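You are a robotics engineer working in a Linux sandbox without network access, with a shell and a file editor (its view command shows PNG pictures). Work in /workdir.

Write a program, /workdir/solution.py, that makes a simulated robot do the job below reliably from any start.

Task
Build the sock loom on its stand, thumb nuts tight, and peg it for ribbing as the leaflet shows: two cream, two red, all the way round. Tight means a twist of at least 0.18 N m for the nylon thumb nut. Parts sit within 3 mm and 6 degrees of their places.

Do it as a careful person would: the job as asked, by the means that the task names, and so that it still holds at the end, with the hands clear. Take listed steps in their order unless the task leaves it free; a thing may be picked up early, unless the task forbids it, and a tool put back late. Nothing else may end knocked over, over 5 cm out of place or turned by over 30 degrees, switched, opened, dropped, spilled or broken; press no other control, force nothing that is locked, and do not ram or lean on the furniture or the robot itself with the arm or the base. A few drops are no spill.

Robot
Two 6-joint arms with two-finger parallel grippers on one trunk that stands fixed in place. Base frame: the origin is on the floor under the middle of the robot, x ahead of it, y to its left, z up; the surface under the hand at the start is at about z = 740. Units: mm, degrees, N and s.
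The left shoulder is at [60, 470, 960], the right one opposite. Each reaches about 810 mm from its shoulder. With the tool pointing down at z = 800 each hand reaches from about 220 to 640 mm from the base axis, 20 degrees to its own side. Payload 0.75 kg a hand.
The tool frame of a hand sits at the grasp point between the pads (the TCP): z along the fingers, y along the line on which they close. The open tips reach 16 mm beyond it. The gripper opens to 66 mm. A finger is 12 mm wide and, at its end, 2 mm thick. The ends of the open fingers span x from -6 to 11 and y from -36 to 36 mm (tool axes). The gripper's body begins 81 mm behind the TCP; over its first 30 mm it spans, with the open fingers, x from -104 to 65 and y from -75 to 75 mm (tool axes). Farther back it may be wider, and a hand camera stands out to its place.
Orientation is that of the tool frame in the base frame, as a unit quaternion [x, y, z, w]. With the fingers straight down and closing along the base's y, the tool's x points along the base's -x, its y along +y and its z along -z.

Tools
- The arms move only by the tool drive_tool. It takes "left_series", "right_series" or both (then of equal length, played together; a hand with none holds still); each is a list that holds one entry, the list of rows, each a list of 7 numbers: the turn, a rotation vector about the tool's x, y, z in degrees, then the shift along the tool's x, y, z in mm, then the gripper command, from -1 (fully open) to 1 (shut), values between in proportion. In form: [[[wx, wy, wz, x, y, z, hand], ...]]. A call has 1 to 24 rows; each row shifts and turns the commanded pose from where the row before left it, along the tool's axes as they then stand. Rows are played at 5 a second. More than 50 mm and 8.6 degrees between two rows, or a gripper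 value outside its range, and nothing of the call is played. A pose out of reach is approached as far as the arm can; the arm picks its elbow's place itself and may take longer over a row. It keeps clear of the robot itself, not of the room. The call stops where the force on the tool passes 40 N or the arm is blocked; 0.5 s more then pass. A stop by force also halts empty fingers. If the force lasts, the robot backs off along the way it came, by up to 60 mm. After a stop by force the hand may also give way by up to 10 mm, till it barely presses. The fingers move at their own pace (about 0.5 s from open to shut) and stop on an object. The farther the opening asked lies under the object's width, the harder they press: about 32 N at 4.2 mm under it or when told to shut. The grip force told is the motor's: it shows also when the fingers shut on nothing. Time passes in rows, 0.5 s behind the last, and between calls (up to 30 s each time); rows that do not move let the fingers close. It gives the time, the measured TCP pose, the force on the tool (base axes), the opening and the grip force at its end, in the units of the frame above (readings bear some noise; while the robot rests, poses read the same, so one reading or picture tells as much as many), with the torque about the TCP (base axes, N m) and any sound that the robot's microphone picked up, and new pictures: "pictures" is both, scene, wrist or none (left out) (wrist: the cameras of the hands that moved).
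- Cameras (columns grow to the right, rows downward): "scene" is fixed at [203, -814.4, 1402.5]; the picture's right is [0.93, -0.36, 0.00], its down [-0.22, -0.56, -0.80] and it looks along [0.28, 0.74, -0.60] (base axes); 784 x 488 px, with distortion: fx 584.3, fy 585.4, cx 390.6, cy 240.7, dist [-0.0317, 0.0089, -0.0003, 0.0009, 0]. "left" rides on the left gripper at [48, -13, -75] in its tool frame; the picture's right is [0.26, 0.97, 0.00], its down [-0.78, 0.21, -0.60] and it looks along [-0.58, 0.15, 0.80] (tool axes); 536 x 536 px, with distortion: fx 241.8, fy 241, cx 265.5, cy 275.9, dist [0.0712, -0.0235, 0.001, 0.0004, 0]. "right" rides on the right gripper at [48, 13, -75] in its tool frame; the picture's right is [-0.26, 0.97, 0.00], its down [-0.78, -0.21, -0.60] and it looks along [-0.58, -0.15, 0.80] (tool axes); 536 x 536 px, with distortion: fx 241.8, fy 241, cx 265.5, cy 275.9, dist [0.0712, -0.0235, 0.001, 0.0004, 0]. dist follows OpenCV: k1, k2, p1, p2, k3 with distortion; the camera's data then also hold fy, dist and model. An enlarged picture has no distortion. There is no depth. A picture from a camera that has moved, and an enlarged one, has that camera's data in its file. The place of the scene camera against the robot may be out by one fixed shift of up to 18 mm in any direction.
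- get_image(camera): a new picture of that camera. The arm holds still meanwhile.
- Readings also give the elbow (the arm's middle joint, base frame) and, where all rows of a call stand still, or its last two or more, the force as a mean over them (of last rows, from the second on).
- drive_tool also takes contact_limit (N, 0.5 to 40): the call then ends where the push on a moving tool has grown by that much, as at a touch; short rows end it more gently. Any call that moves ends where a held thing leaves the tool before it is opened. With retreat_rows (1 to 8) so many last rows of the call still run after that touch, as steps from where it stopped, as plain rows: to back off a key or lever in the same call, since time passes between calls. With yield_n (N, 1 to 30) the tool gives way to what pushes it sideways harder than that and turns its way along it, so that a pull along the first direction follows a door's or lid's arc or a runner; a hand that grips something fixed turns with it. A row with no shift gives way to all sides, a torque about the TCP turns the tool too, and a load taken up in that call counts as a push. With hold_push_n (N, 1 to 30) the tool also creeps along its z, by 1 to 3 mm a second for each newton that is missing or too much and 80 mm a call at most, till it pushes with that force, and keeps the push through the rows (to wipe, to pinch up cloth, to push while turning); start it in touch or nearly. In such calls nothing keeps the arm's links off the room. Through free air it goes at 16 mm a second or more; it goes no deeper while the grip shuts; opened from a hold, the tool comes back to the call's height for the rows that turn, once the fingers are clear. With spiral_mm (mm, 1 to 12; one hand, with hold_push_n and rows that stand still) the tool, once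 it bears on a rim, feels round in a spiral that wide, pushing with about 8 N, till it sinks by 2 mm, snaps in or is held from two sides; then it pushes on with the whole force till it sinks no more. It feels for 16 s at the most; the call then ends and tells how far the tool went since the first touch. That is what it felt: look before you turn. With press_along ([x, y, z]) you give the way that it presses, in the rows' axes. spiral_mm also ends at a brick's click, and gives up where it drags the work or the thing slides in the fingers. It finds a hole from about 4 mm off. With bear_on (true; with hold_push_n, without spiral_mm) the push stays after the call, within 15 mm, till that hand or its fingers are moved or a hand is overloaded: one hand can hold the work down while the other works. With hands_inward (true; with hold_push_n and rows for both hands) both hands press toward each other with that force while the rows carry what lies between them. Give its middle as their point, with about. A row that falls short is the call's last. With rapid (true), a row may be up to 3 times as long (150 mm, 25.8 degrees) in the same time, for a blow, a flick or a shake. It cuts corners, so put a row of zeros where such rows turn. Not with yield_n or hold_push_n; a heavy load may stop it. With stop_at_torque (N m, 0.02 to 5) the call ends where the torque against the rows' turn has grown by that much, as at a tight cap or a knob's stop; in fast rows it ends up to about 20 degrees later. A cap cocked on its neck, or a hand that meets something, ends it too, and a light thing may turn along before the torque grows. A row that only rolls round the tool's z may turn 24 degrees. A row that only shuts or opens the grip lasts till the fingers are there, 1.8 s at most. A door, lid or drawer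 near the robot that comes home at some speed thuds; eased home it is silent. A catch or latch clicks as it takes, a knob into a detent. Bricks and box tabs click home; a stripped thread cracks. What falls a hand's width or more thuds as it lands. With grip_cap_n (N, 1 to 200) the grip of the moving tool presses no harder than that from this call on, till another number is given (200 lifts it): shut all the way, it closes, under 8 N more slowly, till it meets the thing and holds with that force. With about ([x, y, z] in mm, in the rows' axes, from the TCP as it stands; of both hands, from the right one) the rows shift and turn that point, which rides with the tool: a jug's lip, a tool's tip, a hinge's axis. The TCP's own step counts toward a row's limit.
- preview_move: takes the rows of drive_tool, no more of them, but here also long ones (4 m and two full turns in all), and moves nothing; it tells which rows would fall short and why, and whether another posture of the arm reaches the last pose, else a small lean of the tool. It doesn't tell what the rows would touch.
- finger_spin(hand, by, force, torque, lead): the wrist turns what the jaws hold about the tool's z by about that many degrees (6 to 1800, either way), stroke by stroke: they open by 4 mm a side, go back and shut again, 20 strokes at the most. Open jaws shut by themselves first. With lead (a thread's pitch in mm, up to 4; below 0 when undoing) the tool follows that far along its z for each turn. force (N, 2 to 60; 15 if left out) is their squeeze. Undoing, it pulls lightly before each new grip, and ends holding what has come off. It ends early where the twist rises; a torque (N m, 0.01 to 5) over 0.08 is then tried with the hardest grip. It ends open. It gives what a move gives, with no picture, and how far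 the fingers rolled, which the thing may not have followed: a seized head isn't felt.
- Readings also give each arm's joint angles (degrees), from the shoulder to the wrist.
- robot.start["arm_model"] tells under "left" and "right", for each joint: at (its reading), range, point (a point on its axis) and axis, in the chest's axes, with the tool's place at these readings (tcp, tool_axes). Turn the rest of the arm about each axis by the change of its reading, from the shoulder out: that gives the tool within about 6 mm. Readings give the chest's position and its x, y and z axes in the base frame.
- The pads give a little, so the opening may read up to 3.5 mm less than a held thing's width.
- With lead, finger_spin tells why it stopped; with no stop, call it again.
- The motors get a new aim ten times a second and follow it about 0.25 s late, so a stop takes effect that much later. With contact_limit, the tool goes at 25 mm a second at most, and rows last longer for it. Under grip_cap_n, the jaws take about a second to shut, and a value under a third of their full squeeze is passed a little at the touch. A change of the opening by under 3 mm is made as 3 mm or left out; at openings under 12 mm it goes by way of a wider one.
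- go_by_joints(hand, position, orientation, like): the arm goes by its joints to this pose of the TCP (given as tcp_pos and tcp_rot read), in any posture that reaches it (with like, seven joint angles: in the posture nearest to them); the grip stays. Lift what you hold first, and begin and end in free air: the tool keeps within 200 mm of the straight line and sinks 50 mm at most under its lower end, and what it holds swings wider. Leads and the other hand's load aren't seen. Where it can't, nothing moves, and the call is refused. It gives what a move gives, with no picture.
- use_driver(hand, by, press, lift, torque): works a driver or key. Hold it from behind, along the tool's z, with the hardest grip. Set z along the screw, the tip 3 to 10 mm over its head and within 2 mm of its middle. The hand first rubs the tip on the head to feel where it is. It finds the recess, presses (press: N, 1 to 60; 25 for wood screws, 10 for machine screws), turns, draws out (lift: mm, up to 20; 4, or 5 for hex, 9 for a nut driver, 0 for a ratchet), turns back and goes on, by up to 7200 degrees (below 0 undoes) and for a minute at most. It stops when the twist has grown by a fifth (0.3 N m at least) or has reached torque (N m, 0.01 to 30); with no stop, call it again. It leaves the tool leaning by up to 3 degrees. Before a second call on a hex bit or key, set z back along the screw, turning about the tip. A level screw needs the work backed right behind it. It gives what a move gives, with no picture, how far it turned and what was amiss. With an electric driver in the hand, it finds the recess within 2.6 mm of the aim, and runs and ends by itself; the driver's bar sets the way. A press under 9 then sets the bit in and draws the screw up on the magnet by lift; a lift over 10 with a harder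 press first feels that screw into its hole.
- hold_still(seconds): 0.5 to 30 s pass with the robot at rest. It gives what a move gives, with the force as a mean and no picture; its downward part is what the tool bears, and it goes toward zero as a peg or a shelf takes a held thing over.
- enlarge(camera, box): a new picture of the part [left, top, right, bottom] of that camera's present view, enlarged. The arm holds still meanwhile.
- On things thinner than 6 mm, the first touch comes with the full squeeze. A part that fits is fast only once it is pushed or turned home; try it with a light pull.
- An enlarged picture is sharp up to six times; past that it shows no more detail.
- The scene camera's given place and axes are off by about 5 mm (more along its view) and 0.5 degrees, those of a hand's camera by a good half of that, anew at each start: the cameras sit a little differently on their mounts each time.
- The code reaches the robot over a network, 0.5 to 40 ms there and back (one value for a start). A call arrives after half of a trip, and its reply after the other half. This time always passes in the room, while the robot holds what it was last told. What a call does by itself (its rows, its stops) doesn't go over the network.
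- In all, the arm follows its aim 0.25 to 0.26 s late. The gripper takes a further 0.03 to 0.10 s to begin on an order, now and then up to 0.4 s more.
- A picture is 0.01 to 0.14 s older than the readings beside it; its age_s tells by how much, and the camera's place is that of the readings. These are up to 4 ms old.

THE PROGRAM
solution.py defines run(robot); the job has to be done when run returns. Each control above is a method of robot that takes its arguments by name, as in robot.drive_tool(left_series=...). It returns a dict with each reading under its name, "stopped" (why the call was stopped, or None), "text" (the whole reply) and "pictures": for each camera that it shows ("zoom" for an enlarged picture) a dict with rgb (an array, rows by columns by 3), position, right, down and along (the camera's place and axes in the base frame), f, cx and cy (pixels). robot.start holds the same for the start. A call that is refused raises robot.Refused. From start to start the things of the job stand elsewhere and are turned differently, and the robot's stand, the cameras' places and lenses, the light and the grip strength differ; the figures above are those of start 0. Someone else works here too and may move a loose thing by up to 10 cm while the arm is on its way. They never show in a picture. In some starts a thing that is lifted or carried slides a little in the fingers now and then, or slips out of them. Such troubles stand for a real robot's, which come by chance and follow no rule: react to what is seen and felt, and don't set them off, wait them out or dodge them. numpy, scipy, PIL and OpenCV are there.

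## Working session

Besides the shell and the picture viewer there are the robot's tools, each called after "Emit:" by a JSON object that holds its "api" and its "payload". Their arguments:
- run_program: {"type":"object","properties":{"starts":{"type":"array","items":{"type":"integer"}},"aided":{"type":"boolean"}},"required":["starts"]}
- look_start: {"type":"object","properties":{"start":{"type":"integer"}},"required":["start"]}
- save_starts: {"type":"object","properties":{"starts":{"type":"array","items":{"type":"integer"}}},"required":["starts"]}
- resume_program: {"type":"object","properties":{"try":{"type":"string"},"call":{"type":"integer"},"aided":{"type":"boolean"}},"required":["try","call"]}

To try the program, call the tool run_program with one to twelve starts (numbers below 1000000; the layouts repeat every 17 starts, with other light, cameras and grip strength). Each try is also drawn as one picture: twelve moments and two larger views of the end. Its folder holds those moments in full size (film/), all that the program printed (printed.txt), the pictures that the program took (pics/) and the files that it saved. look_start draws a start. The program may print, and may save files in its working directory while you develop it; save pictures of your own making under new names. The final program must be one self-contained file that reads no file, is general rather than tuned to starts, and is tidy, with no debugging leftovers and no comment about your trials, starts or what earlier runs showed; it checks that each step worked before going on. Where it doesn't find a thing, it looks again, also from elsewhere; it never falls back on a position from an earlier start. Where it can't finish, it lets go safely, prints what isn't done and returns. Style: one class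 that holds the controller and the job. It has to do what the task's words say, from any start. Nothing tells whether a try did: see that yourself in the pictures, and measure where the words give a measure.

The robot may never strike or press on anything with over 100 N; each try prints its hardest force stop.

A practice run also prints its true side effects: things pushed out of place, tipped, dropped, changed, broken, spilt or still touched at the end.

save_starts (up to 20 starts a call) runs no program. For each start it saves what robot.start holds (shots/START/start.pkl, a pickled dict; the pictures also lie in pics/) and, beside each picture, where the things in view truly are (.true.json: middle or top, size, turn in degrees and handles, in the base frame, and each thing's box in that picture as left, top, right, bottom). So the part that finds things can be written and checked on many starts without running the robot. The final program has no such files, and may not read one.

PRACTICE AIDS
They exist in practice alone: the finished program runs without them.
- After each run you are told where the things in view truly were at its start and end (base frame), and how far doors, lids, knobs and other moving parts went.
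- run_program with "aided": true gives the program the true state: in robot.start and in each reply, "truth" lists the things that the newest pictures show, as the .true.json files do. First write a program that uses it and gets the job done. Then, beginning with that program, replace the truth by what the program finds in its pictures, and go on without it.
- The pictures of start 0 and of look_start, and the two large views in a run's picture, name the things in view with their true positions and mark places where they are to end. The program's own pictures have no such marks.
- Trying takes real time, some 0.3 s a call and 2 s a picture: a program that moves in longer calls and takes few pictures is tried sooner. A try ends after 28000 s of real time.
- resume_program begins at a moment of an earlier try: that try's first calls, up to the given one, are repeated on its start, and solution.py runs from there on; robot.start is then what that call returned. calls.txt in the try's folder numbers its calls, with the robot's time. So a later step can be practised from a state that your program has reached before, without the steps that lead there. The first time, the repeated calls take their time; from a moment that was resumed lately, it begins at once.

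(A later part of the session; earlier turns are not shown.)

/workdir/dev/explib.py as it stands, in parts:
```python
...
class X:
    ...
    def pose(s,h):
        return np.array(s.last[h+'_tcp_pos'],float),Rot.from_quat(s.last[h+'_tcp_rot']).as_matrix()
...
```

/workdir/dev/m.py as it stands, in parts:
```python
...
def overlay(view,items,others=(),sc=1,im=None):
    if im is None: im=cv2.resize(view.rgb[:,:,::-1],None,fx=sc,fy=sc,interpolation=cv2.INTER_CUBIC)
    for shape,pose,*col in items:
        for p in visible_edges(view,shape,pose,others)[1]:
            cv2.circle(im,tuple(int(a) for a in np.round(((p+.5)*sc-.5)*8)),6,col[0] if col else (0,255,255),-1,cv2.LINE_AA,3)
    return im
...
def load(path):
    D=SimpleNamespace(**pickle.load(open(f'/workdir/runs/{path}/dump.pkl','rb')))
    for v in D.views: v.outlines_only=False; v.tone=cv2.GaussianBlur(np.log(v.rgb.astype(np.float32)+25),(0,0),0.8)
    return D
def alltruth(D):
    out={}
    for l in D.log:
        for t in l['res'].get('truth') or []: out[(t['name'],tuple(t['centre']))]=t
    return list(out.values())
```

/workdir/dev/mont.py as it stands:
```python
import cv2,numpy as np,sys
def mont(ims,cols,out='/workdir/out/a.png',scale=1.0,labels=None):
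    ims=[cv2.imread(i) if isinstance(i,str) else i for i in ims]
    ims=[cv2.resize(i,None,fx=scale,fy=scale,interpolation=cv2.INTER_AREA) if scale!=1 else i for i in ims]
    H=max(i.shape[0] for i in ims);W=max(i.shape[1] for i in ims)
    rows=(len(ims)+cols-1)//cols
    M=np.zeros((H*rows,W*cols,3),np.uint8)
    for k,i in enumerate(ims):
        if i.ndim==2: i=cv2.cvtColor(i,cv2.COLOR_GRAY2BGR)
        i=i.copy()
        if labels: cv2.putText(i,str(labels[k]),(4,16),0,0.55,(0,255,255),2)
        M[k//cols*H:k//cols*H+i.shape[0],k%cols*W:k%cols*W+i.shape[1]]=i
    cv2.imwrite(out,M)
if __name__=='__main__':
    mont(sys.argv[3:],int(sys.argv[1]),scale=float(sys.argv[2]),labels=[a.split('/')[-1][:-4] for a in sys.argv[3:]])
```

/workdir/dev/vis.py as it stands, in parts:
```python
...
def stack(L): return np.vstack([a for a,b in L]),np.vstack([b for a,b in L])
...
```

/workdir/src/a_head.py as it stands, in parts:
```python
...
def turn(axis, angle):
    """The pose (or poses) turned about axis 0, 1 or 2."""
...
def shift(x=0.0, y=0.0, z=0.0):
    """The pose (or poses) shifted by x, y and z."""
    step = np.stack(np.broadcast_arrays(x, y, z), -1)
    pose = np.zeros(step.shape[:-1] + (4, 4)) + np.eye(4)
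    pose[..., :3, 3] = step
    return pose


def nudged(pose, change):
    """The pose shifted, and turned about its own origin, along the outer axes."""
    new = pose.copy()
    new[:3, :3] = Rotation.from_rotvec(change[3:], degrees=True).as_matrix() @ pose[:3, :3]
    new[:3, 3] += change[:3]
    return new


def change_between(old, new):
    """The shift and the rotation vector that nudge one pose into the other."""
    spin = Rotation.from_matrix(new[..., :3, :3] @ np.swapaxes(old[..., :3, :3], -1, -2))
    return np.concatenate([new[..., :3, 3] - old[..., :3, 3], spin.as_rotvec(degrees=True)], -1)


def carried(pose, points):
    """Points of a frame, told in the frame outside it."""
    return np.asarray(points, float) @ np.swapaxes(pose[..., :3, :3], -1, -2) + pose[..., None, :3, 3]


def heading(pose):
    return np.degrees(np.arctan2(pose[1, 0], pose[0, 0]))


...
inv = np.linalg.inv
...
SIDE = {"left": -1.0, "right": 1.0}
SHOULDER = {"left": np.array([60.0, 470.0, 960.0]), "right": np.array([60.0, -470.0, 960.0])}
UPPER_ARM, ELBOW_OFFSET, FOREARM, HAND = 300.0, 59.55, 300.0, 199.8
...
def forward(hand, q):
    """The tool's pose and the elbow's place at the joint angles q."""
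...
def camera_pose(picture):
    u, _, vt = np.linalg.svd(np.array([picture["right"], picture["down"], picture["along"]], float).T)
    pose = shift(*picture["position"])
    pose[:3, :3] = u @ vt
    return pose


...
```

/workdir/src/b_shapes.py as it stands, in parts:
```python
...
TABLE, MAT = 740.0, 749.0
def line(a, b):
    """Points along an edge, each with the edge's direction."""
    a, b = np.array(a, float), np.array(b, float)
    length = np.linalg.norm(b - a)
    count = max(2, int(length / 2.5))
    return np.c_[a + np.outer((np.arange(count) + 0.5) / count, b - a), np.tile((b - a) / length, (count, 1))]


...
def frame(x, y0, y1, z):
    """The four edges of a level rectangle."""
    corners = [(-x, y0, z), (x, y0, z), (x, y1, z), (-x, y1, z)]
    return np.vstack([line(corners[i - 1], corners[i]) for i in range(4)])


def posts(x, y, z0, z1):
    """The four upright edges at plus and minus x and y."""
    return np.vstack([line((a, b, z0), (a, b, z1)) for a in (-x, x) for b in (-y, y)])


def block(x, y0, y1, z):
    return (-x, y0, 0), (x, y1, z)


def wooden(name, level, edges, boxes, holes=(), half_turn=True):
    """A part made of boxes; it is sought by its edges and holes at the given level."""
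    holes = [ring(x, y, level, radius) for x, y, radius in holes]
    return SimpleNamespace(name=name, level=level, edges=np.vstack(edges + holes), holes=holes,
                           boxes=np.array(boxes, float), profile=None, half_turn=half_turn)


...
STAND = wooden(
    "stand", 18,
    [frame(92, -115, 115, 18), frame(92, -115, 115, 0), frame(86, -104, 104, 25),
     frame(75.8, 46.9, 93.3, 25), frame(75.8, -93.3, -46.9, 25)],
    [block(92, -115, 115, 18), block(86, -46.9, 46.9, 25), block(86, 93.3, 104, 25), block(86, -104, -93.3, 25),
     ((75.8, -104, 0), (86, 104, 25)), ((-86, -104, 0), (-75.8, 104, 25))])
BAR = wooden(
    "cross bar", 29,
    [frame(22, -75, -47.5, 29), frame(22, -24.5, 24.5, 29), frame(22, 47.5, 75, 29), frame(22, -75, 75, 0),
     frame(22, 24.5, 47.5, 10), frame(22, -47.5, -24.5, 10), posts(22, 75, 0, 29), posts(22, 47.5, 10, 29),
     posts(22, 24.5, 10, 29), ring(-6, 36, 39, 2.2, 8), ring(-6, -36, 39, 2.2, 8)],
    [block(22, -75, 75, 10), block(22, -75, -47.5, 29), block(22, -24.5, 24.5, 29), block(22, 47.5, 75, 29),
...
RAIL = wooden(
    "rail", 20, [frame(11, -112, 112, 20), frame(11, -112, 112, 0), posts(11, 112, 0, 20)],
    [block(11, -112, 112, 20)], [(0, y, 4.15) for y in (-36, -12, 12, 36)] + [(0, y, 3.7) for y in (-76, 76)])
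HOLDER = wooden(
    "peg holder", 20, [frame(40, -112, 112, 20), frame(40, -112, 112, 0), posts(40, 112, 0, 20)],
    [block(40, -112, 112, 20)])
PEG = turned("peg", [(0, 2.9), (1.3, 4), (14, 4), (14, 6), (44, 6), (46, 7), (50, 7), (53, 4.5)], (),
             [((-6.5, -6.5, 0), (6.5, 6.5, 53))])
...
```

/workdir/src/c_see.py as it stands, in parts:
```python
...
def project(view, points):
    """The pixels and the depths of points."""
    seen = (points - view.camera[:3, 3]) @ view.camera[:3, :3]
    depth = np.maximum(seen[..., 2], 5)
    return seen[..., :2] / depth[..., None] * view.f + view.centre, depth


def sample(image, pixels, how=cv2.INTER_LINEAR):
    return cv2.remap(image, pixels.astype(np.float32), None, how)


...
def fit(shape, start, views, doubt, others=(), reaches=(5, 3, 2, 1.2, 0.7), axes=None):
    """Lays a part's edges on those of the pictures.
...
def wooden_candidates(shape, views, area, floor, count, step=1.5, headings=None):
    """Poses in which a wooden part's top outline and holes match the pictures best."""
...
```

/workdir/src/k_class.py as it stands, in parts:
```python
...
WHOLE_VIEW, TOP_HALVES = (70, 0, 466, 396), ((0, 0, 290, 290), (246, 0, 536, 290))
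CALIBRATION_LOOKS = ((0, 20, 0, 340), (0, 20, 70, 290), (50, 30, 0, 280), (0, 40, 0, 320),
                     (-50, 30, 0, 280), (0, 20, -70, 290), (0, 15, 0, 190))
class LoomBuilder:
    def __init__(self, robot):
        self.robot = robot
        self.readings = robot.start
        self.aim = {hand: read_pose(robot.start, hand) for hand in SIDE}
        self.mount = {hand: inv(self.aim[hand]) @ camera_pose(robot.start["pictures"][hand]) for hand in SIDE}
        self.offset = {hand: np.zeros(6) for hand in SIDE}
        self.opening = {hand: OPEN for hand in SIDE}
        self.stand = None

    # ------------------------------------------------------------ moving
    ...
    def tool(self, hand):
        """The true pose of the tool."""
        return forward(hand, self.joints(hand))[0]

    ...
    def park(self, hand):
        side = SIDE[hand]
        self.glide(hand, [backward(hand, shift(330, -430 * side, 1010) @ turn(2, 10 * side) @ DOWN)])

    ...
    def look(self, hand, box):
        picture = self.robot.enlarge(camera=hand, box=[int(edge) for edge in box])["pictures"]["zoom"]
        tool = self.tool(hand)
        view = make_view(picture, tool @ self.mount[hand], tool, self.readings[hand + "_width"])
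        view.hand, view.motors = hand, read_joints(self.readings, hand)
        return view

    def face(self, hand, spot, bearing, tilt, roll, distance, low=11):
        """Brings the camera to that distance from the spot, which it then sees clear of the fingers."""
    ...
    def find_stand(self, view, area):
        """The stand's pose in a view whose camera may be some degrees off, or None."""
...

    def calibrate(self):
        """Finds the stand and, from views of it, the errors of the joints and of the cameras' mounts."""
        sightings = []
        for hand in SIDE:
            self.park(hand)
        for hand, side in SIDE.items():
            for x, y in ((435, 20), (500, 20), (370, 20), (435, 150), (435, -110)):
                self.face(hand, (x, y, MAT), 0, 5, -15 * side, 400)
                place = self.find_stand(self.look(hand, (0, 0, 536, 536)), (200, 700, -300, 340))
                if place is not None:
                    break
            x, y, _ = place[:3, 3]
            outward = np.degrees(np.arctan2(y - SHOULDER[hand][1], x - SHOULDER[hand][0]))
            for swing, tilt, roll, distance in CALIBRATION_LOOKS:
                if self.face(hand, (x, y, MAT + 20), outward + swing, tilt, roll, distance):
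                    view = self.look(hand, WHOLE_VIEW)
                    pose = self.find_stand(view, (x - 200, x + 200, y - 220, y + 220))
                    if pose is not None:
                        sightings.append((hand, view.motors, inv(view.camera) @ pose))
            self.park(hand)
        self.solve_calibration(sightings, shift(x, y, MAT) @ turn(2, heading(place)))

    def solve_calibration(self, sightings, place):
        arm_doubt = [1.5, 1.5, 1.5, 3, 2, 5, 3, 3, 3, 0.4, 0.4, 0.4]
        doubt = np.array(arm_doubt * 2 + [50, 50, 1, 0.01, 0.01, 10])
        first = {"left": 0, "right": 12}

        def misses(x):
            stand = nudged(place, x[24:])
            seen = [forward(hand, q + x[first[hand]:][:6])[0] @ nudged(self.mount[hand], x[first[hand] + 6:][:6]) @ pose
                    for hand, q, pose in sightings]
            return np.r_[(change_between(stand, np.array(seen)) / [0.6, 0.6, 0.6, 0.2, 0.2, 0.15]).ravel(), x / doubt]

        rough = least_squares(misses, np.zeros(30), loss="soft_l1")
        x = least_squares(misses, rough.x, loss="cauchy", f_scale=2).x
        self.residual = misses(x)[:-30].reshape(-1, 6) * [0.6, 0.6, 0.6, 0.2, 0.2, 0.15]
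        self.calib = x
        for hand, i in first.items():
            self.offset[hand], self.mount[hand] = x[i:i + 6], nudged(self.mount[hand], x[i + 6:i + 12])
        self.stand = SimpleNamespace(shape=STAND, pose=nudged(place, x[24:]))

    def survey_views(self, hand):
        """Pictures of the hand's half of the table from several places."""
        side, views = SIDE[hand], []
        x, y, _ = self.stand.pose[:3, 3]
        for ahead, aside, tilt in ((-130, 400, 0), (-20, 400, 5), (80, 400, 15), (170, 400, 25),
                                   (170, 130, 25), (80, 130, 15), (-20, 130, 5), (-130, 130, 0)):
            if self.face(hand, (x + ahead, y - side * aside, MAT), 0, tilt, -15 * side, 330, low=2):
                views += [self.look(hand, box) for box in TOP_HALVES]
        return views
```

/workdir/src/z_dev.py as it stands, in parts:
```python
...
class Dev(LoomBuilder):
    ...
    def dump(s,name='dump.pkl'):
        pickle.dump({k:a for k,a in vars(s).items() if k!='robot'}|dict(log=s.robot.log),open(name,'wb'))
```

```bash
cd /workdir; python3 - <<'E'
s=open('src/b_shapes.py').read()
s=s.replace("    [block(40, -112, 112, 20)])","    [block(40, -112, 112, 20)], [(x, y, 4.15) for x in (-20, 20) for y in range(-90, 91, 36)])")
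open('src/b_shapes.py','w').write(s)
E
cat > dev/b10.py <<'E'
exec(open('/workdir/dev/m.py').read())
for s in (0,1,2,3,4,5,7,8,9,10,11,16):
    D=load(f'009_start{s}'); V=D.views[D.nsurvey:]; x,y,_=D.stand.pose[:3,3]
    area=(x-240,x+290,y-560,y+560); t=time.time(); out=[]; found=[]
    for shape,n in ((HOLDER,1),(RAIL,2),(BAR,2)):
        C=wooden_candidates(shape,V,area,MAT,8,step=2,headings=np.arange(0,180 if shape.half_turn else 360,3.))
        t1=time.time()-t
        F=[fit(shape,c,V,[5,5,1,.5,.5,3],reaches=(4,2.5,1.5)) for c,_ in C]
        print(s,shape.name,' '.join(f"[{c[1]:.2f} {f.share:.2f} {f.pose[0,3]:.0f},{f.pose[1,3]:.0f},{heading(f.pose):.0f}]" for c,f in zip(C,F)),round(t1,1),round(time.time()-t,1))
    if s>3: break
E
python3 dev/b10.py
```

```text
0 peg holder [0.65 0.44 470,-298,1] [0.49 0.45 470,-334,0] [0.48 0.40 468,-262,0] [0.40 0.43 470,-370,0] [0.38 0.38 468,-226,0] [0.32 0.41 470,-406,0] [0.29 0.40 507,-297,0] [0.28 0.40 468,-190,0] 2.1 2.8
0 rail [0.65 0.53 629,-295,1] [0.64 0.54 568,-296,1] [0.49 0.50 628,-271,1] [0.49 0.40 630,-318,0] [0.48 0.35 569,-320,1] [0.47 0.48 568,-272,1] [0.42 0.45 628,-247,0] [0.42 0.39 630,-304,0] 5.5 6.0
0 cross bar [0.77 0.73 332,252,0] [0.70 0.66 535,201,155] [0.38 0.37 531,202,-21] [0.36 0.35 332,229,0] [0.34 0.31 332,304,-1] [0.31 0.36 332,275,0] [0.31 0.36 315,252,1] [0.30 0.35 556,247,-24] 9.3 9.9
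1 peg holder [0.65 0.40 420,-204,0] [0.50 0.39 420,-240,0] [0.47 0.37 419,-168,-0] [0.40 0.36 420,-276,0] [0.36 0.37 418,-132,-0] [0.32 0.38 459,-203,0] [0.31 0.36 420,-312,-0] [0.29 0.43 550,-203,0] 1.6 2.0
1 rail [0.78 0.53 579,-203,0] [0.77 0.53 519,-204,0] [0.57 0.43 578,-179,-0] [0.56 0.42 519,-179,-0] [0.54 0.43 519,-227,-0] [0.54 0.42 579,-227,0] [0.47 0.42 578,-155,-0] [0.47 0.45 578,-163,-0] 3.9 4.2
1 cross bar [0.70 0.60 370,360,-90] [0.67 0.63 451,261,90] [0.35 0.35 454,257,-88] [0.34 0.31 368,353,84] [0.32 0.33 402,260,-90] [0.31 0.41 298,360,90] [0.30 0.37 369,368,-90] [0.29 0.33 503,261,93] 6.6 7.2
2 peg holder [0.71 0.45 478,-253,-0] [0.54 0.40 478,-290,-0] [0.49 0.40 478,-218,-0] [0.44 0.38 478,-325,-0] [0.38 0.37 478,-182,-0] [0.32 0.37 518,-254,0] [0.32 0.41 477,-261,0] [0.30 0.35 478,-361,-0] 1.6 2.2
2 rail [0.73 0.43 578,-252,1] [0.64 0.59 555,-424,85] [0.51 0.35 578,-228,0] [0.50 0.51 532,-422,85] [0.49 0.38 579,-276,-0] [0.48 0.47 579,-426,85] [0.43 0.37 578,-205,-0] [0.43 0.49 508,-420,85] 4.3 4.7
2 cross bar [0.85 0.75 511,297,90] [0.81 0.77 438,217,97] [0.42 0.40 512,292,-86] [0.37 0.36 439,212,-87] [0.35 0.43 488,223,-83] [0.35 0.33 437,224,-78] [0.35 0.36 512,303,-96] [0.35 0.41 389,211,-83] 7.1 7.8
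3 peg holder [0.69 0.41 413,-256,-0] [0.54 0.40 413,-220,-0] [0.50 0.39 413,-292,-0] [0.41 0.38 413,-184,-0] [0.39 0.37 413,-327,-0] [0.33 0.39 516,-257,0] [0.29 0.38 516,-246,0] [0.29 0.35 413,-363,-0] 1.6 2.0
3 rail [0.78 0.62 574,-255,0] [0.71 0.52 490,-257,-1] [0.55 0.42 490,-233,-1] [0.54 0.47 574,-279,0] [0.54 0.43 489,-281,-1] [0.54 0.49 574,-231,1] [0.48 0.44 465,-256,0] [0.47 0.39 466,-264,-0] 3.9 4.3
3 cross bar [0.67 0.60 342,226,50] [0.50 0.53 593,258,4] [0.32 0.34 341,221,-125] [0.29 0.29 348,231,-123] [0.29 0.35 304,259,50] [0.29 0.38 382,193,50] [0.28 0.34 432,88,-90] [0.27 0.35 433,-49,90] 6.6 7.2
4 peg holder [0.76 0.42 416,-207,0] [0.54 0.37 415,-172,0] [0.53 0.42 416,-244,0] [0.43 0.38 416,-280,0] [0.42 0.38 415,-136,-0] [0.34 0.37 456,-208,-0] [0.32 0.37 416,-316,-0] [0.30 0.42 546,-208,-0] 1.5 1.9
4 rail [0.83 0.59 516,-208,-0] [0.79 0.54 575,-209,0] [0.58 0.46 516,-184,-0] [0.57 0.46 516,-232,-0] [0.56 0.45 575,-232,-1] [0.55 0.47 576,-184,-0] [0.49 0.46 516,-248,-0] [0.48 0.49 576,-248,-0] 3.7 4.0
4 cross bar [0.88 0.76 374,242,93] [0.81 0.77 554,233,-97] [0.43 0.44 324,239,93] [0.42 0.45 424,244,-87] [0.40 0.40 375,236,-84] [0.39 0.43 505,238,-96] [0.37 0.45 498,240,-96] [0.35 0.44 397,243,93] 6.6 7.2
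```

```bash
cd /workdir; cat > dev/b11.py <<'E'
exec(open('/workdir/dev/m.py').read())
for s in (1,):
    D=load(f'009_start{s}'); V=D.views[D.nsurvey:]; x,y,_=D.stand.pose[:3,3]
    items=[(HOLDER,shift(420,-204,MAT)),(RAIL,shift(579,-203,MAT)),(RAIL,shift(519,-204,MAT)),(STAND,D.stand.pose)]
    items=[(sh,fit(sh,p,V,[5,5,1,.5,.5,3],reaches=(4,2.5,1.5)).pose) for sh,p in items]
    ims=[]
    for i,v in enumerate(V[16:]):
        o=''
        for sh,p in items[:3]:
            f=fit(sh,p,[v],[5,5,.01,.01,.01,1],reaches=(4,2.5,1.5,1))
            if f.count>80: o+=f" {sh.name[:4]} {change_between(p,f.pose)[[0,1,5]]} {f.share:.2f}"
        print(i,o)
        ims.append(overlay(v,items))
    mont([ims[i] for i in (3,5,10,12)],2,scale=1.3)
E
python3 dev/b11.py
```

```text
0 
1  peg  [0.97 1.84 0.42] 0.55 rail [-0.86  1.47  0.56] 0.98
2 
3  peg  [ 0.2  -0.07  0.56] 0.46 rail [-1.1   1.05  0.63] 0.97 rail [-0.81  0.59  0.61] 1.00
4 
5  peg  [-2.03  0.33  0.6 ] 0.56 rail [-1.29  0.2   0.48] 0.96 rail [-1.23 -0.03  0.55] 0.98
6 
7  rail [-1.62 -0.56  0.54] 0.97 rail [-1.63 -0.71  0.61] 0.99
8  rail [ 0.54 -0.18  0.58] 0.97 rail [ 0.52 -0.47  0.66] 0.98
9 
10  peg  [-1.5  -1.19  0.55] 0.87 rail [0.66 0.27 0.52] 0.98 rail [ 0.68 -0.04  0.58] 0.99
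11 
12  peg  [ 0.8  -1.16 -0.49] 0.40 rail [0.97 1.49 0.52] 0.97 rail [1.06 1.12 0.57] 0.97
13 
14  peg  [ 1.04  0.4  -0.52] 0.52 rail [0.39 2.25 0.35] 0.93
15 
```

View /workdir/out/a.png

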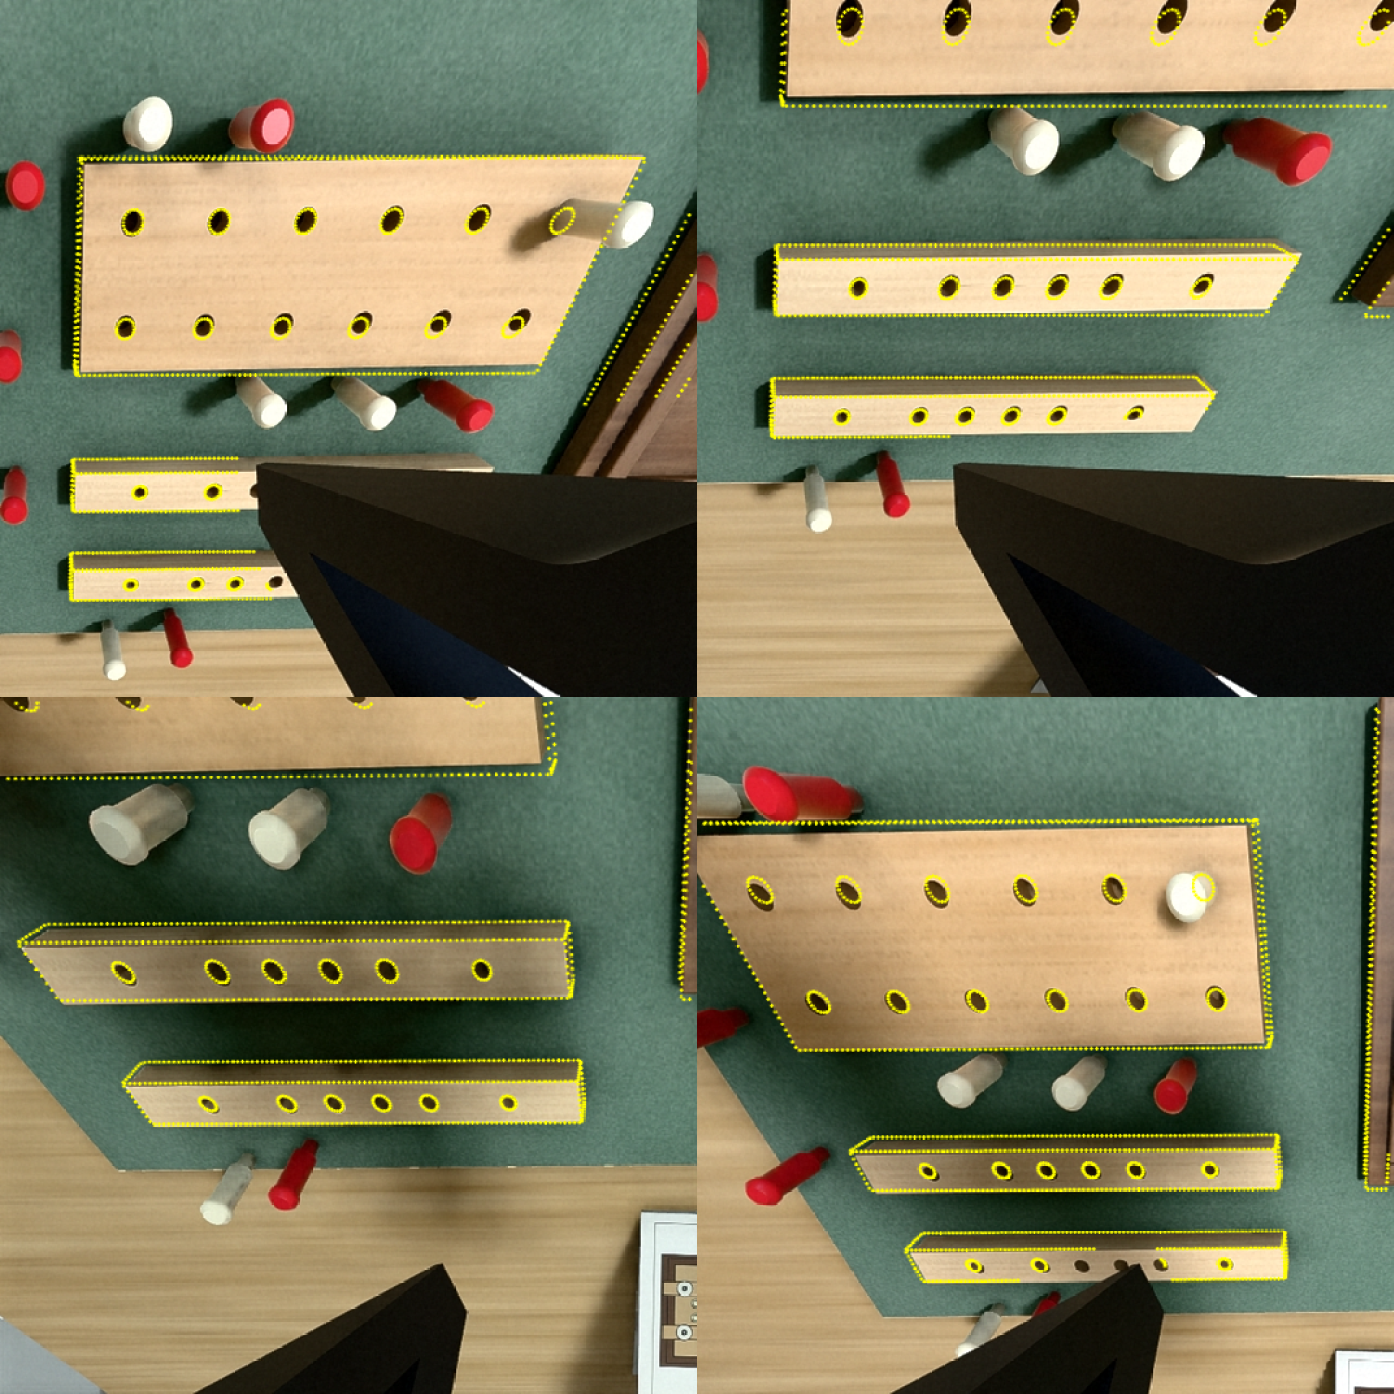

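```bash
cd /workdir; python3 - <<'E'
s=open('src/b_shapes.py').read()
a=s.index('HOLDER = '); b=s.index('PEG = ')
s=s[:a]+'''HOLDER = wooden(
    "peg holder", 20, [frame(38, -110, 110, 20), frame(38, -110, 110, 0), posts(38, 110, 0, 20)],
    [block(38, -110, 110, 20)], [(x, y, 4.3) for x in (-19, 19) for y in range(-90, 91, 36)])
'''+s[b:]
open('src/b_shapes.py','w').write(s)
s=open('src/k_class.py').read()
a=s.index('    def calibrate'); b=s.index('    def survey_views')
s=s[:a]+'''    def calibrate(self):
        """Finds the stand and, from views of it, the errors of the joints and of the cameras' mounts."""
        for hand in SIDE:
            self.park(hand)
        for hand, side in SIDE.items():
            for x, y in ((435, 20), (500, 20), (370, 20), (435, 150), (435, -110)):
                self.face(hand, (x, y, MAT), 0, 5, -15 * side, 400)
                place = self.find_stand(self.look(hand, (0, 0, 536, 536)), (200, 700, -300, 340))
                if place is not None:
                    break
            x, y, _ = place[:3, 3]
            self.stand.pose = shift(x, y, MAT) @ turn(2, heading(place))
            outward = np.degrees(np.arctan2(y - SHOULDER[hand][1], x - SHOULDER[hand][0]))
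            for swing, tilt, roll, distance in CALIBRATION_LOOKS:
                if self.face(hand, (x, y, MAT + 20), outward + swing, tilt, roll, distance):
                    view = self.look(hand, WHOLE_VIEW)
                    pose = self.find_stand(view, (x - 200, x + 200, y - 220, y + 220))
                    if pose is not None:
                        self.note_sighting(view, self.stand, pose)
            self.park(hand)
        self.adjust([self.stand])

    def note_sighting(self, view, part, start):
        """Keeps a part's pose as one picture tells it, with the weight that this deserves."""
        seen = fit(part.shape, start, [view], [5, 5, 5, 2, 2, 2], reaches=(3, 2, 1, 1))
        if seen.share > 0.75 and seen.count > 100:
            spread = 4 * inv(seen.information + 1e-3 * np.eye(6)) + np.diag(np.repeat([0.35, 0.08], 3) ** 2)
            self.sightings.append(SimpleNamespace(hand=view.hand, motors=view.motors, part=part,
                                                  pose=inv(view.camera) @ seen.pose,
                                                  weight=np.linalg.cholesky(inv(spread)).T))

    def adjust(self, parts):
        """Finds the joints' offsets, the cameras' mounts and the parts' places that suit all sightings."""
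        doubt = np.r_[[1.5, 1.5, 1.5, 3, 2, 5, 3, 3, 3, 0.4, 0.4, 0.4] * 2, [50, 50, 0.5, 10] * len(parts)]

        def unpack(x):
            arms = {hand: (x[12 * i:][:6], nudged(self.stated_mount[hand], x[12 * i + 6:][:6]))
                    for i, hand in enumerate(SIDE)}
            return arms, [nudged(part.pose, [dx, dy, MAT + dz - part.pose[2, 3], 0, 0, spin])
                          for part, (dx, dy, dz, spin) in zip(parts, x[24:].reshape(-1, 4))]

        def misses(x):
            arms, poses = unpack(x)
            found = [x / doubt]
            for hand, (offset, mount) in arms.items():
                seen = [s for s in self.sightings if s.hand == hand]
                told = forward(hand, np.array([s.motors for s in seen]) + offset)[0] @ mount @ [s.pose for s in seen]
                truly = np.array([poses[[id(part) for part in parts].index(id(s.part))] for s in seen])
                found.append(([s.weight for s in seen] @ change_between(truly, told)[..., None]).ravel())
            return np.concatenate(found)

        x = least_squares(misses, np.zeros(len(doubt)), loss="soft_l1").x
        x = least_squares(misses, x, loss="cauchy", f_scale=2).x
        self.residual, self.calib = misses(x)[len(x):].reshape(-1, 6), x
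        arms, poses = unpack(x)
        for hand, (offset, mount) in arms.items():
            self.offset[hand], self.mount[hand] = offset, mount
        for part, pose in zip(parts, poses):
            part.pose = pose

'''+s[b:]
s=s.replace('''        self.mount = {hand: inv(self.aim[hand]) @ camera_pose(robot.start["pictures"][hand]) for hand in SIDE}
''','''        self.stated_mount = {hand: inv(self.aim[hand]) @ camera_pose(robot.start["pictures"][hand]) for hand in SIDE}
        self.mount = dict(self.stated_mount)
''').replace("        self.stand = None\n","        self.stand = SimpleNamespace(shape=STAND, pose=None)\n        self.sightings = []\n")
open('src/k_class.py','w').write(s)
E
cat > dev/b12.py <<'E'
exec(open('/workdir/dev/m.py').read())
def fingers(width):
    one=np.vstack([line((9.2,2.7,12.7),(13.2,11.5,-7.3)),line((7.8,-.13,14.7),(.1,-.13,14.7)),line((-1.6,0,12.7),(-11.85,2.9,-15.3))])+[0,width/2,0,0,0,0]
    return SimpleNamespace(edges=np.vstack([one,one*[1,-1,1,1,-1,1]]),boxes=np.array([[(0,0,90),(1,1,91)]],float),profile=None)
for s in (0,1,2,3,4,5,7,8,9,10,11,16):
    D=load(f'009_start{s}'); V=D.views[D.nsurvey:]; x,y,_=D.stand.pose[:3,3]
    b=LoomBuilder(SimpleNamespace(start=pickle.load(open(f'shots/{s}/start.pkl','rb')))); b.stand.pose=D.stand.pose; b.offset=D.offset; b.mount=D.mount
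    def recam():
        for v in D.views: v.camera=forward(v.hand,v.motors+b.offset[v.hand])[0]@b.mount[v.hand]
    recam(); area=(x-240,x+290,y-560,y+560); t=time.time(); parts=[b.stand]
    for shape,n in ((HOLDER,1),(RAIL,2),(BAR,2)):
        C=wooden_candidates(shape,V,area,MAT,n,step=2,headings=np.arange(0,180 if shape.half_turn else 360,3.))
        parts+=[SimpleNamespace(shape=shape,pose=fit(shape,c,V,[5,5,.01,.001,.001,3],reaches=(4,2.5,1.5)).pose) for c,_ in C]
    t=time.time()
    for v in D.views:
        for p in parts: b.note_sighting(v,p,p.pose)
    t1=time.time()-t; b.adjust(parts); recam()
    print(s,len(b.sightings),np.sqrt((b.residual**2).mean(0)),b.stand.pose[:3,3],round(heading(b.stand.pose),2),[round(float(fit(p.shape,p.pose,V,[5,5,.01,.001,.001,3],reaches=(2,1.5)).share),2) for p in parts],round(t1,1),round(time.time()-t,1))
    o=[]
    for h in SIDE:
        W=[SimpleNamespace(**{**vars(v),'camera':b.mount[h],'free':np.ones_like(v.free)}) for v in D.views[:D.nsurvey] if v.hand==h][1:]
        o.append(fit(fingers(66.1),np.eye(4),W,[3,3,3,.01,.01,.01],reaches=(5,3,2,1,.5,.5)).pose[:3,3])
    print('     fingers',*o)
    for v in D.views: del v.tone
    D.parts=parts; D.offset=b.offset; D.mount=b.mount; D.stand=b.stand; pickle.dump(vars(D),open(f'runs/009_start{s}/dump.pkl','wb'))
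E
python3 dev/b12.py
```

```text
0 81 [0.93 1.11 1.17 1.06 1.26 0.51] [486.17 -24.13 748.42] 0.97 [0.61, 0.75, 0.79, 0.76, 0.64, 0.69] 0.9 3.1
     fingers [-0.72  0.37  0.35] [-1.32  0.03  1.07]
1 83 [0.65 0.78 0.85 1.1  0.9  0.68] [437.64  70.98 747.63] 0.3 [0.73, 0.91, 0.94, 0.95, 0.8, 0.76] 0.9 2.0
     fingers [-0.35  0.55  0.9 ] [-0.54 -0.13  0.33]
2 89 [1.12 0.92 0.98 1.45 0.96 0.51] [496.44  22.33 748.24] 0.35 [0.7, 0.71, 0.63, 0.84, 0.85, 0.77] 0.9 2.0
     fingers [-0.27  0.01  1.46] [-0.87  0.13  1.06]
3 81 [0.87 0.93 0.97 0.95 1.2  0.56] [434.16  20.22 748.1 ] 0.15 [0.68, 0.84, 0.82, 0.9, 0.74, 0.77] 1.4 3.1
     fingers [-0.24  0.96  1.25] [-0.79 -0.02  0.23]
4 102 [0.74 0.79 0.73 1.06 2.22 0.58] [436.84  68.06 747.68] -0.42 [0.65, 0.81, 0.87, 0.92, 0.84, 0.88] 1.0 2.1
     fingers [-0.38  0.14  1.12] [-0.42  0.17 -0.17]
5 100 [0.75 0.65 0.91 0.65 0.8  0.48] [435.74  20.35 747.85] 0.03 [0.71, 0.84, 0.94, 0.87, 0.9, 0.85] 1.0 2.0
     fingers [-0.43 -0.37  1.45] [-1.19  0.36  0.88]
7 82 [1.23 1.21 1.1  1.12 1.19 0.61] [431.14  72.15 747.53] 0.17 [0.6, 0.8, 0.82, 0.78, 0.78, 0.79] 0.9 1.8
     fingers [-0.11  0.84 -0.49] [-0.85  0.06  0.87]
8 88 [1.17 1.41 1.07 1.1  1.28 0.69] [429.74 122.   747.14] 0.56 [0.66, 0.65, 0.87, 0.8, 0.66, 0.66] 1.1 2.8
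     fingers [-0.34  0.1   0.4 ] [-0.77  0.46  0.72]
9 105 [0.84 0.86 0.82 0.77 0.88 0.5 ] [385.1  -25.82 747.69] 0.49 [0.73, 0.84, 0.9, 0.91, 0.87, 0.93] 1.0 2.3
     fingers [-0.17  0.05  1.37] [-0.76  0.3   0.43]
10 91 [1.73 1.32 1.17 0.95 0.99 0.74] [433.84  17.23 747.41] -0.11 [0.59, 0.72, 0.59, 0.73, 0.84, 0.88] 1.0 2.4
     fingers [-0.5   0.07  0.79] [-0.95 -0.28 -0.8 ]
11 93 [0.84 1.1  1.   0.93 0.95 0.54] [430.23 -27.55 747.74] 0.12 [0.68, 0.78, 0.81, 0.76, 0.96, 0.94] 1.0 2.3
     fingers [0.05 0.38 0.82] [-0.19 -0.25  0.51]
16 114 [0.77 0.77 0.83 0.88 0.94 0.61] [389.36 -78.04 747.83] 0.35 [0.76, 0.86, 0.9, 0.91, 0.93, 0.84] 1.6 2.8
     fingers [-0.53 -0.24  1.  ] [-1.19  0.49  0.79]
```

```bash
cd /workdir; cat > dev/b13.py <<'E'
exec(open('/workdir/dev/m.py').read())
import os
def get(s):
    f=f'out/sight{s}.pkl'
    if os.path.exists(f): return pickle.load(open(f,'rb'))
    D=load(f'009_start{s}'); b=LoomBuilder(SimpleNamespace(start=pickle.load(open(f'shots/{s}/start.pkl','rb'))))
    prev={}; dirs={}
    for v in D.views:
        h=v.hand
        if h not in prev: prev[h]=v.motors; dirs[h]=np.zeros(6)
        d=v.motors-prev[h]
        if abs(d).max()>1: dirs[h]=np.where(abs(d)>1,np.sign(d),dirs[h])
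        prev[h]=v.motors
        n=len(b.sightings)
        for i,p in enumerate(D.parts):
            m=len(b.sightings); b.note_sighting(v,p,p.pose)
            for q in b.sightings[m:]: q.i=i; q.part=None; q.dir=dirs[h]
    out=(b.sightings,[p.pose for p in D.parts],b.stated_mount); pickle.dump(out,open(f,'wb')); return out
def solve(s,use):
    S,P,M=get(s); n=len(P)
    ex=np.array([.5]*4+[.3]*6+[.01]+[2,2,2,2])*np.array([use[0]]*4+[use[1]]*6+[use[2]]+[use[3]]*4)+1e-6; N=12+len(ex)
    doubt=np.r_[np.tile(np.r_[[1.5,1.5,1.5,3,2,5,3,3,3,.4,.4,.4],ex],2),[50,50,.5,10]*n]
    pre={}
    for h in SIDE:
        T=[q for q in S if q.hand==h]; Q=np.array([q.motors for q in T]); tool,el=forward(h,Q); w=tool[:,:3,3]-HAND*tool[:,:3,2]
        az=np.radians(SIDE[h]*Q[:,0]); er=np.c_[np.cos(az),np.sin(az),0*az]; et=np.c_[-np.sin(az),np.cos(az),0*az]
        G=np.c_[((w-SHOULDER[h])*er).sum(1)/400,((w-el)*er).sum(1)/300,(tool[:,:3,2]*et).sum(1)*SIDE[h],(tool[:,:3,2]*er).sum(1)]
        pre[h]=(Q,G,np.array([q.dir for q in T]),np.array([q.pose for q in T]),np.array([q.weight for q in T]),np.array([q.i for q in T]))
    def res(u):
        x=u*doubt; out=[u]; poses=np.array([nudged(p,[a,b,MAT+c-p[2,3],0,0,d]) for p,(a,b,c,d) in zip(P,x[2*N:].reshape(-1,4))])
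        for k,h in enumerate(SIDE):
            y=x[k*N:][:N]; Q,G,Dr,C,W,I=pre[h]; q=Q+y[:6]+Dr*y[16:22]; q[:,1:5]+=G*y[12:16]; C=C.copy(); C[:,2,3]*=1+y[22]
            T=shift(*y[23:26])@forward(h,q)[0]@nudged(M[h],y[6:12])@C
            out.append((W@change_between(poses[I],T)[...,None]).ravel())
        return np.concatenate(out)
    f=least_squares(res,np.zeros(len(doubt)),loss='soft_l1'); x=f.x*doubt
    return f.cost,x[12:N],x[N+12:2*N],x[2*N+2]
for s in (1,3,5,9,10,16):
    R=[solve(s,u) for u in ((0,0,0,0),(1,0,0,0),(0,1,0,0),(0,0,1,0),(0,0,0,1),(1,1,1,0))]
    print(s,[round(r[0]) for r in R],[round(float(r[3]),1) for r in R]); print('  L',R[-1][1][:10],R[-1][1][10]*100,'\n  R',R[-1][2][:10],R[-1][2][10]*100)
E
python3 dev/b13.py
```

```text
1 [134, 132, 128, 134, 131, 126] [-1.4, -1.3, -1.3, -1.4, -1.3, -1.3]
  L [ 0.02  0.01 -0.01 -0.02 -0.03 -0.01 -0.02  0.03 -0.02 -0.04] -0.037323747369075955 
  R [ 0.03  0.19 -0.   -0.02 -0.    0.   -0.01  0.01 -0.01  0.01] -0.1048083923584347
3 [152, 151, 149, 150, 148, 146] [-0.9, -0.8, -0.9, -0.9, -1.0, -0.8]
  L [ 0.03  0.32  0.04  0.1  -0.01 -0.01 -0.03  0.02 -0.   -0.  ] -0.21696846379264073 
  R [-0.01  0.22 -0.03  0.05  0.01  0.    0.   -0.01  0.   -0.01] -0.34908624250214004
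5 [125, 123, 117, 124, 110, 113] [-1.2, -1.2, -1.0, -1.2, -1.2, -1.0]
  L [-0.03 -0.04  0.06  0.06 -0.01  0.02 -0.    0.03  0.    0.02] 0.09251163951857819 
  R [-0.15  0.25  0.03  0.    0.01  0.02  0.    0.01  0.02  0.  ] -0.3379087856786874
9 [142, 135, 133, 140, 138, 124] [-1.3, -1.2, -1.4, -1.3, -1.2, -1.2]
  L [-0.04 -0.09 -0.03 -0.01 -0.01 -0.01 -0.02 -0.   -0.03 -0.04] 0.01948419701817629 
  R [ 0.06  0.12  0.1  -0.21 -0.01  0.01  0.01 -0.   -0.03 -0.01] -0.2293478227837438
10 [226, 215, 201, 222, 219, 190] [-1.5, -1.4, -1.5, -1.5, -1.6, -1.5]
  L [ 0.31  0.06  0.02  0.05 -0.03 -0.01 -0.01 -0.01 -0.07 -0.09] -0.15196434414425544 
  R [-0.18 -0.3   0.07 -0.18 -0.01  0.03 -0.01 -0.04 -0.03 -0.05] -0.33816490440589186
16 [175, 170, 166, 174, 168, 159] [-1.2, -1.2, -1.2, -1.2, -1.1, -1.2]
  L [ 0.06  0.07  0.06  0.05 -0.    0.02  0.01  0.01 -0.02 -0.02] 0.23230810005717958 
  R [-0.15 -0.08  0.08  0.04 -0.01  0.01 -0.01  0.01  0.03  0.06] -0.03749152895195226
```

```bash
cd /workdir; cat >> dev/m.py <<'E'
def load2(s):
    D=load(f'009_start{s}')
    for v in D.views: v.camera=forward(v.hand,v.motors+D.offset[v.hand])[0]@D.mount[v.hand]
    T=alltruth(D); A=[];B=[]
    for t in T:
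        if t['name'] in('loom rail','loom cross bar'):
            p=min(D.parts[2:],key=lambda p:np.linalg.norm(p.pose[:2,3]-t['centre'][:2])); A.append(t['centre'][:2]);B.append(p.pose[:2,3])
    M=cv2.estimateAffinePartial2D(np.array(A,'f4'),np.array(B,'f4'),method=cv2.LMEDS)[0]
    for t in T: t['xy']=M@np.r_[t['centre'][:2],1]
    D.T=T; D.V=D.views[D.nsurvey:]
    return D
E
cat > dev/b14.py <<'E'
exec(open('/workdir/dev/m.py').read())
W=np.full((900,1200,3),255,'u1'); ims=[]
def chroma(t): return np.stack([t[...,0]-t[...,1],t[...,2]-t[...,1],t[...,1]],-1)
for s in (0,1,2,3,4,5,7,8,9,10,11,16):
    D=load2(s); out={}
    for v in D.V[16:]:
        def get(P):
            px=project(v,np.array(P,float))[0][None]; ok=sample(v.free,px,cv2.INTER_NEAREST)[0]>0
            return chroma(sample(v.tone,px)[0][ok])
        for t in D.T:
            if 'peg' in t['name'][-3:] and not t['tilt']: out.setdefault(t['name'],[]).append(get([(*t['xy'],t['foot_top_z'][0]+z) for z in (20,30,40,50)]))
        for p in D.parts[1:4]: out.setdefault('wood',[]).append(get(carried(p.pose,[(8,y,20) for y in range(-100,100,20)])))
        out.setdefault('mat',[]).append(get(carried(D.stand.pose,[(-140,y,0) for y in range(-430,0,20)])))
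        out.setdefault('table',[]).append(get(carried(D.stand.pose,[(x,-520,0) for x in range(-100,200,20)])))
    print(s,' | '.join(f"{k[:4]} {np.median(np.vstack(a),0)}±{(np.diff(np.percentile(np.vstack(a),[10,90],axis=0),axis=0)[0]/2)}" for k,a in sorted(out.items()) if k!='purl peg'), np.percentile(np.vstack(out['purl peg'])[:,0],[5,50]))
E
python3 dev/b14.py
```

```text
0 knit [ 0.06 -0.18  5.37]±[0.06 0.08 0.35] | mat [-0.1  -0.25  4.97]±[0.01 0.02 0.11] | tabl [ 0.24 -0.45  5.07]±[0.01 0.07 0.19] | wood [ 0.2  -0.31  5.28]±[0.04 0.07 0.29] [0.98 1.48]
1 knit [ 0.   -0.13  5.27]±[0.06 0.1  0.34] | mat [-0.2  -0.1   5.05]±[0.01 0.01 0.06] | tabl [ 0.14 -0.28  5.14]±[0.01 0.04 0.19] | wood [ 0.11 -0.2   5.37]±[0.04 0.06 0.34] [0.7  1.37]
2 knit [ 0.04 -0.1   5.19]±[0.03 0.05 0.31] | mat [-0.1  -0.22  4.91]±[0.01 0.01 0.1 ] | tabl [ 0.23 -0.39  5.06]±[0.01 0.05 0.18] | wood [ 0.2  -0.27  5.32]±[0.04 0.06 0.27] [0.97 1.31]
3 knit [ 0.12 -0.18  5.21]±[0.04 0.06 0.34] | mat [-0.07 -0.16  5.07]±[0.01 0.01 0.09] | tabl [ 0.26 -0.34  5.1 ]±[0.01 0.04 0.21] | wood [ 0.23 -0.25  5.35]±[0.05 0.06 0.26] [0.77 1.43]
4 knit [ 0.05 -0.14  4.96]±[0.03 0.06 0.39] | mat [-0.16 -0.13  4.91]±[0.01 0.01 0.05] | tabl [ 0.18 -0.31  4.96]±[0.01 0.05 0.2 ] | wood [ 0.16 -0.22  5.15]±[0.04 0.09 0.34] [0.73 1.38]
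5 knit [ 0.05 -0.15  5.31]±[0.04 0.07 0.37] | mat [-0.13 -0.18  4.97]±[0.01 0.01 0.06] | tabl [ 0.21 -0.37  5.08]±[0.01 0.07 0.21] | wood [ 0.17 -0.26  5.3 ]±[0.04 0.06 0.3 ] [0.78 1.37]
7 knit [ 0.12 -0.17  5.34]±[0.04 0.05 0.29] | mat [-0.05 -0.17  5.15]±[0.01 0.01 0.07] | tabl [ 0.26 -0.33  5.26]±[0.01 0.03 0.19] | wood [ 0.21 -0.22  5.36]±[0.06 0.07 0.3 ] [0.86 1.22]
8 knit [ 0.07 -0.11  5.07]±[0.02 0.02 0.35] | mat [-0.11 -0.12  4.86]±[0.01 0.01 0.09] | tabl [ 0.22 -0.29  4.99]±[0.01 0.04 0.2 ] | wood [ 0.18 -0.19  5.28]±[0.05 0.08 0.33] [0.8  1.37]
9 knit [ 0.09 -0.14  5.26]±[0.03 0.04 0.37] | mat [-0.1  -0.17  4.93]±[0.01 0.01 0.07] | tabl [ 0.24 -0.35  5.04]±[0.02 0.08 0.25] | wood [ 0.21 -0.25  5.24]±[0.04 0.07 0.34] [0.72 1.29]
10 knit [ 0.02 -0.1   5.23]±[0.04 0.06 0.39] | mat [-0.17 -0.11  5.05]±[0.01 0.01 0.06] | tabl [ 0.16 -0.29  5.14]±[0.02 0.05 0.24] | wood [ 0.13 -0.19  5.37]±[0.04 0.05 0.29] [0.78 1.22]
11 knit [ 0.09 -0.16  5.31]±[0.04 0.05 0.34] | mat [-0.08 -0.24  4.84]±[0.01 0.02 0.1 ] | tabl [ 0.24 -0.4   4.98]±[0.01 0.06 0.2 ] | wood [ 0.2  -0.27  5.25]±[0.04 0.06 0.26] [0.86 1.44]
16 knit [ 0.06 -0.17  5.21]±[0.04 0.07 0.38] | mat [-0.14 -0.2   4.92]±[0.01 0.02 0.07] | tabl [ 0.2  -0.38  5.02]±[0.02 0.08 0.24] | wood [ 0.16 -0.26  5.29]±[0.04 0.07 0.3 ] [0.74 1.32]
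```

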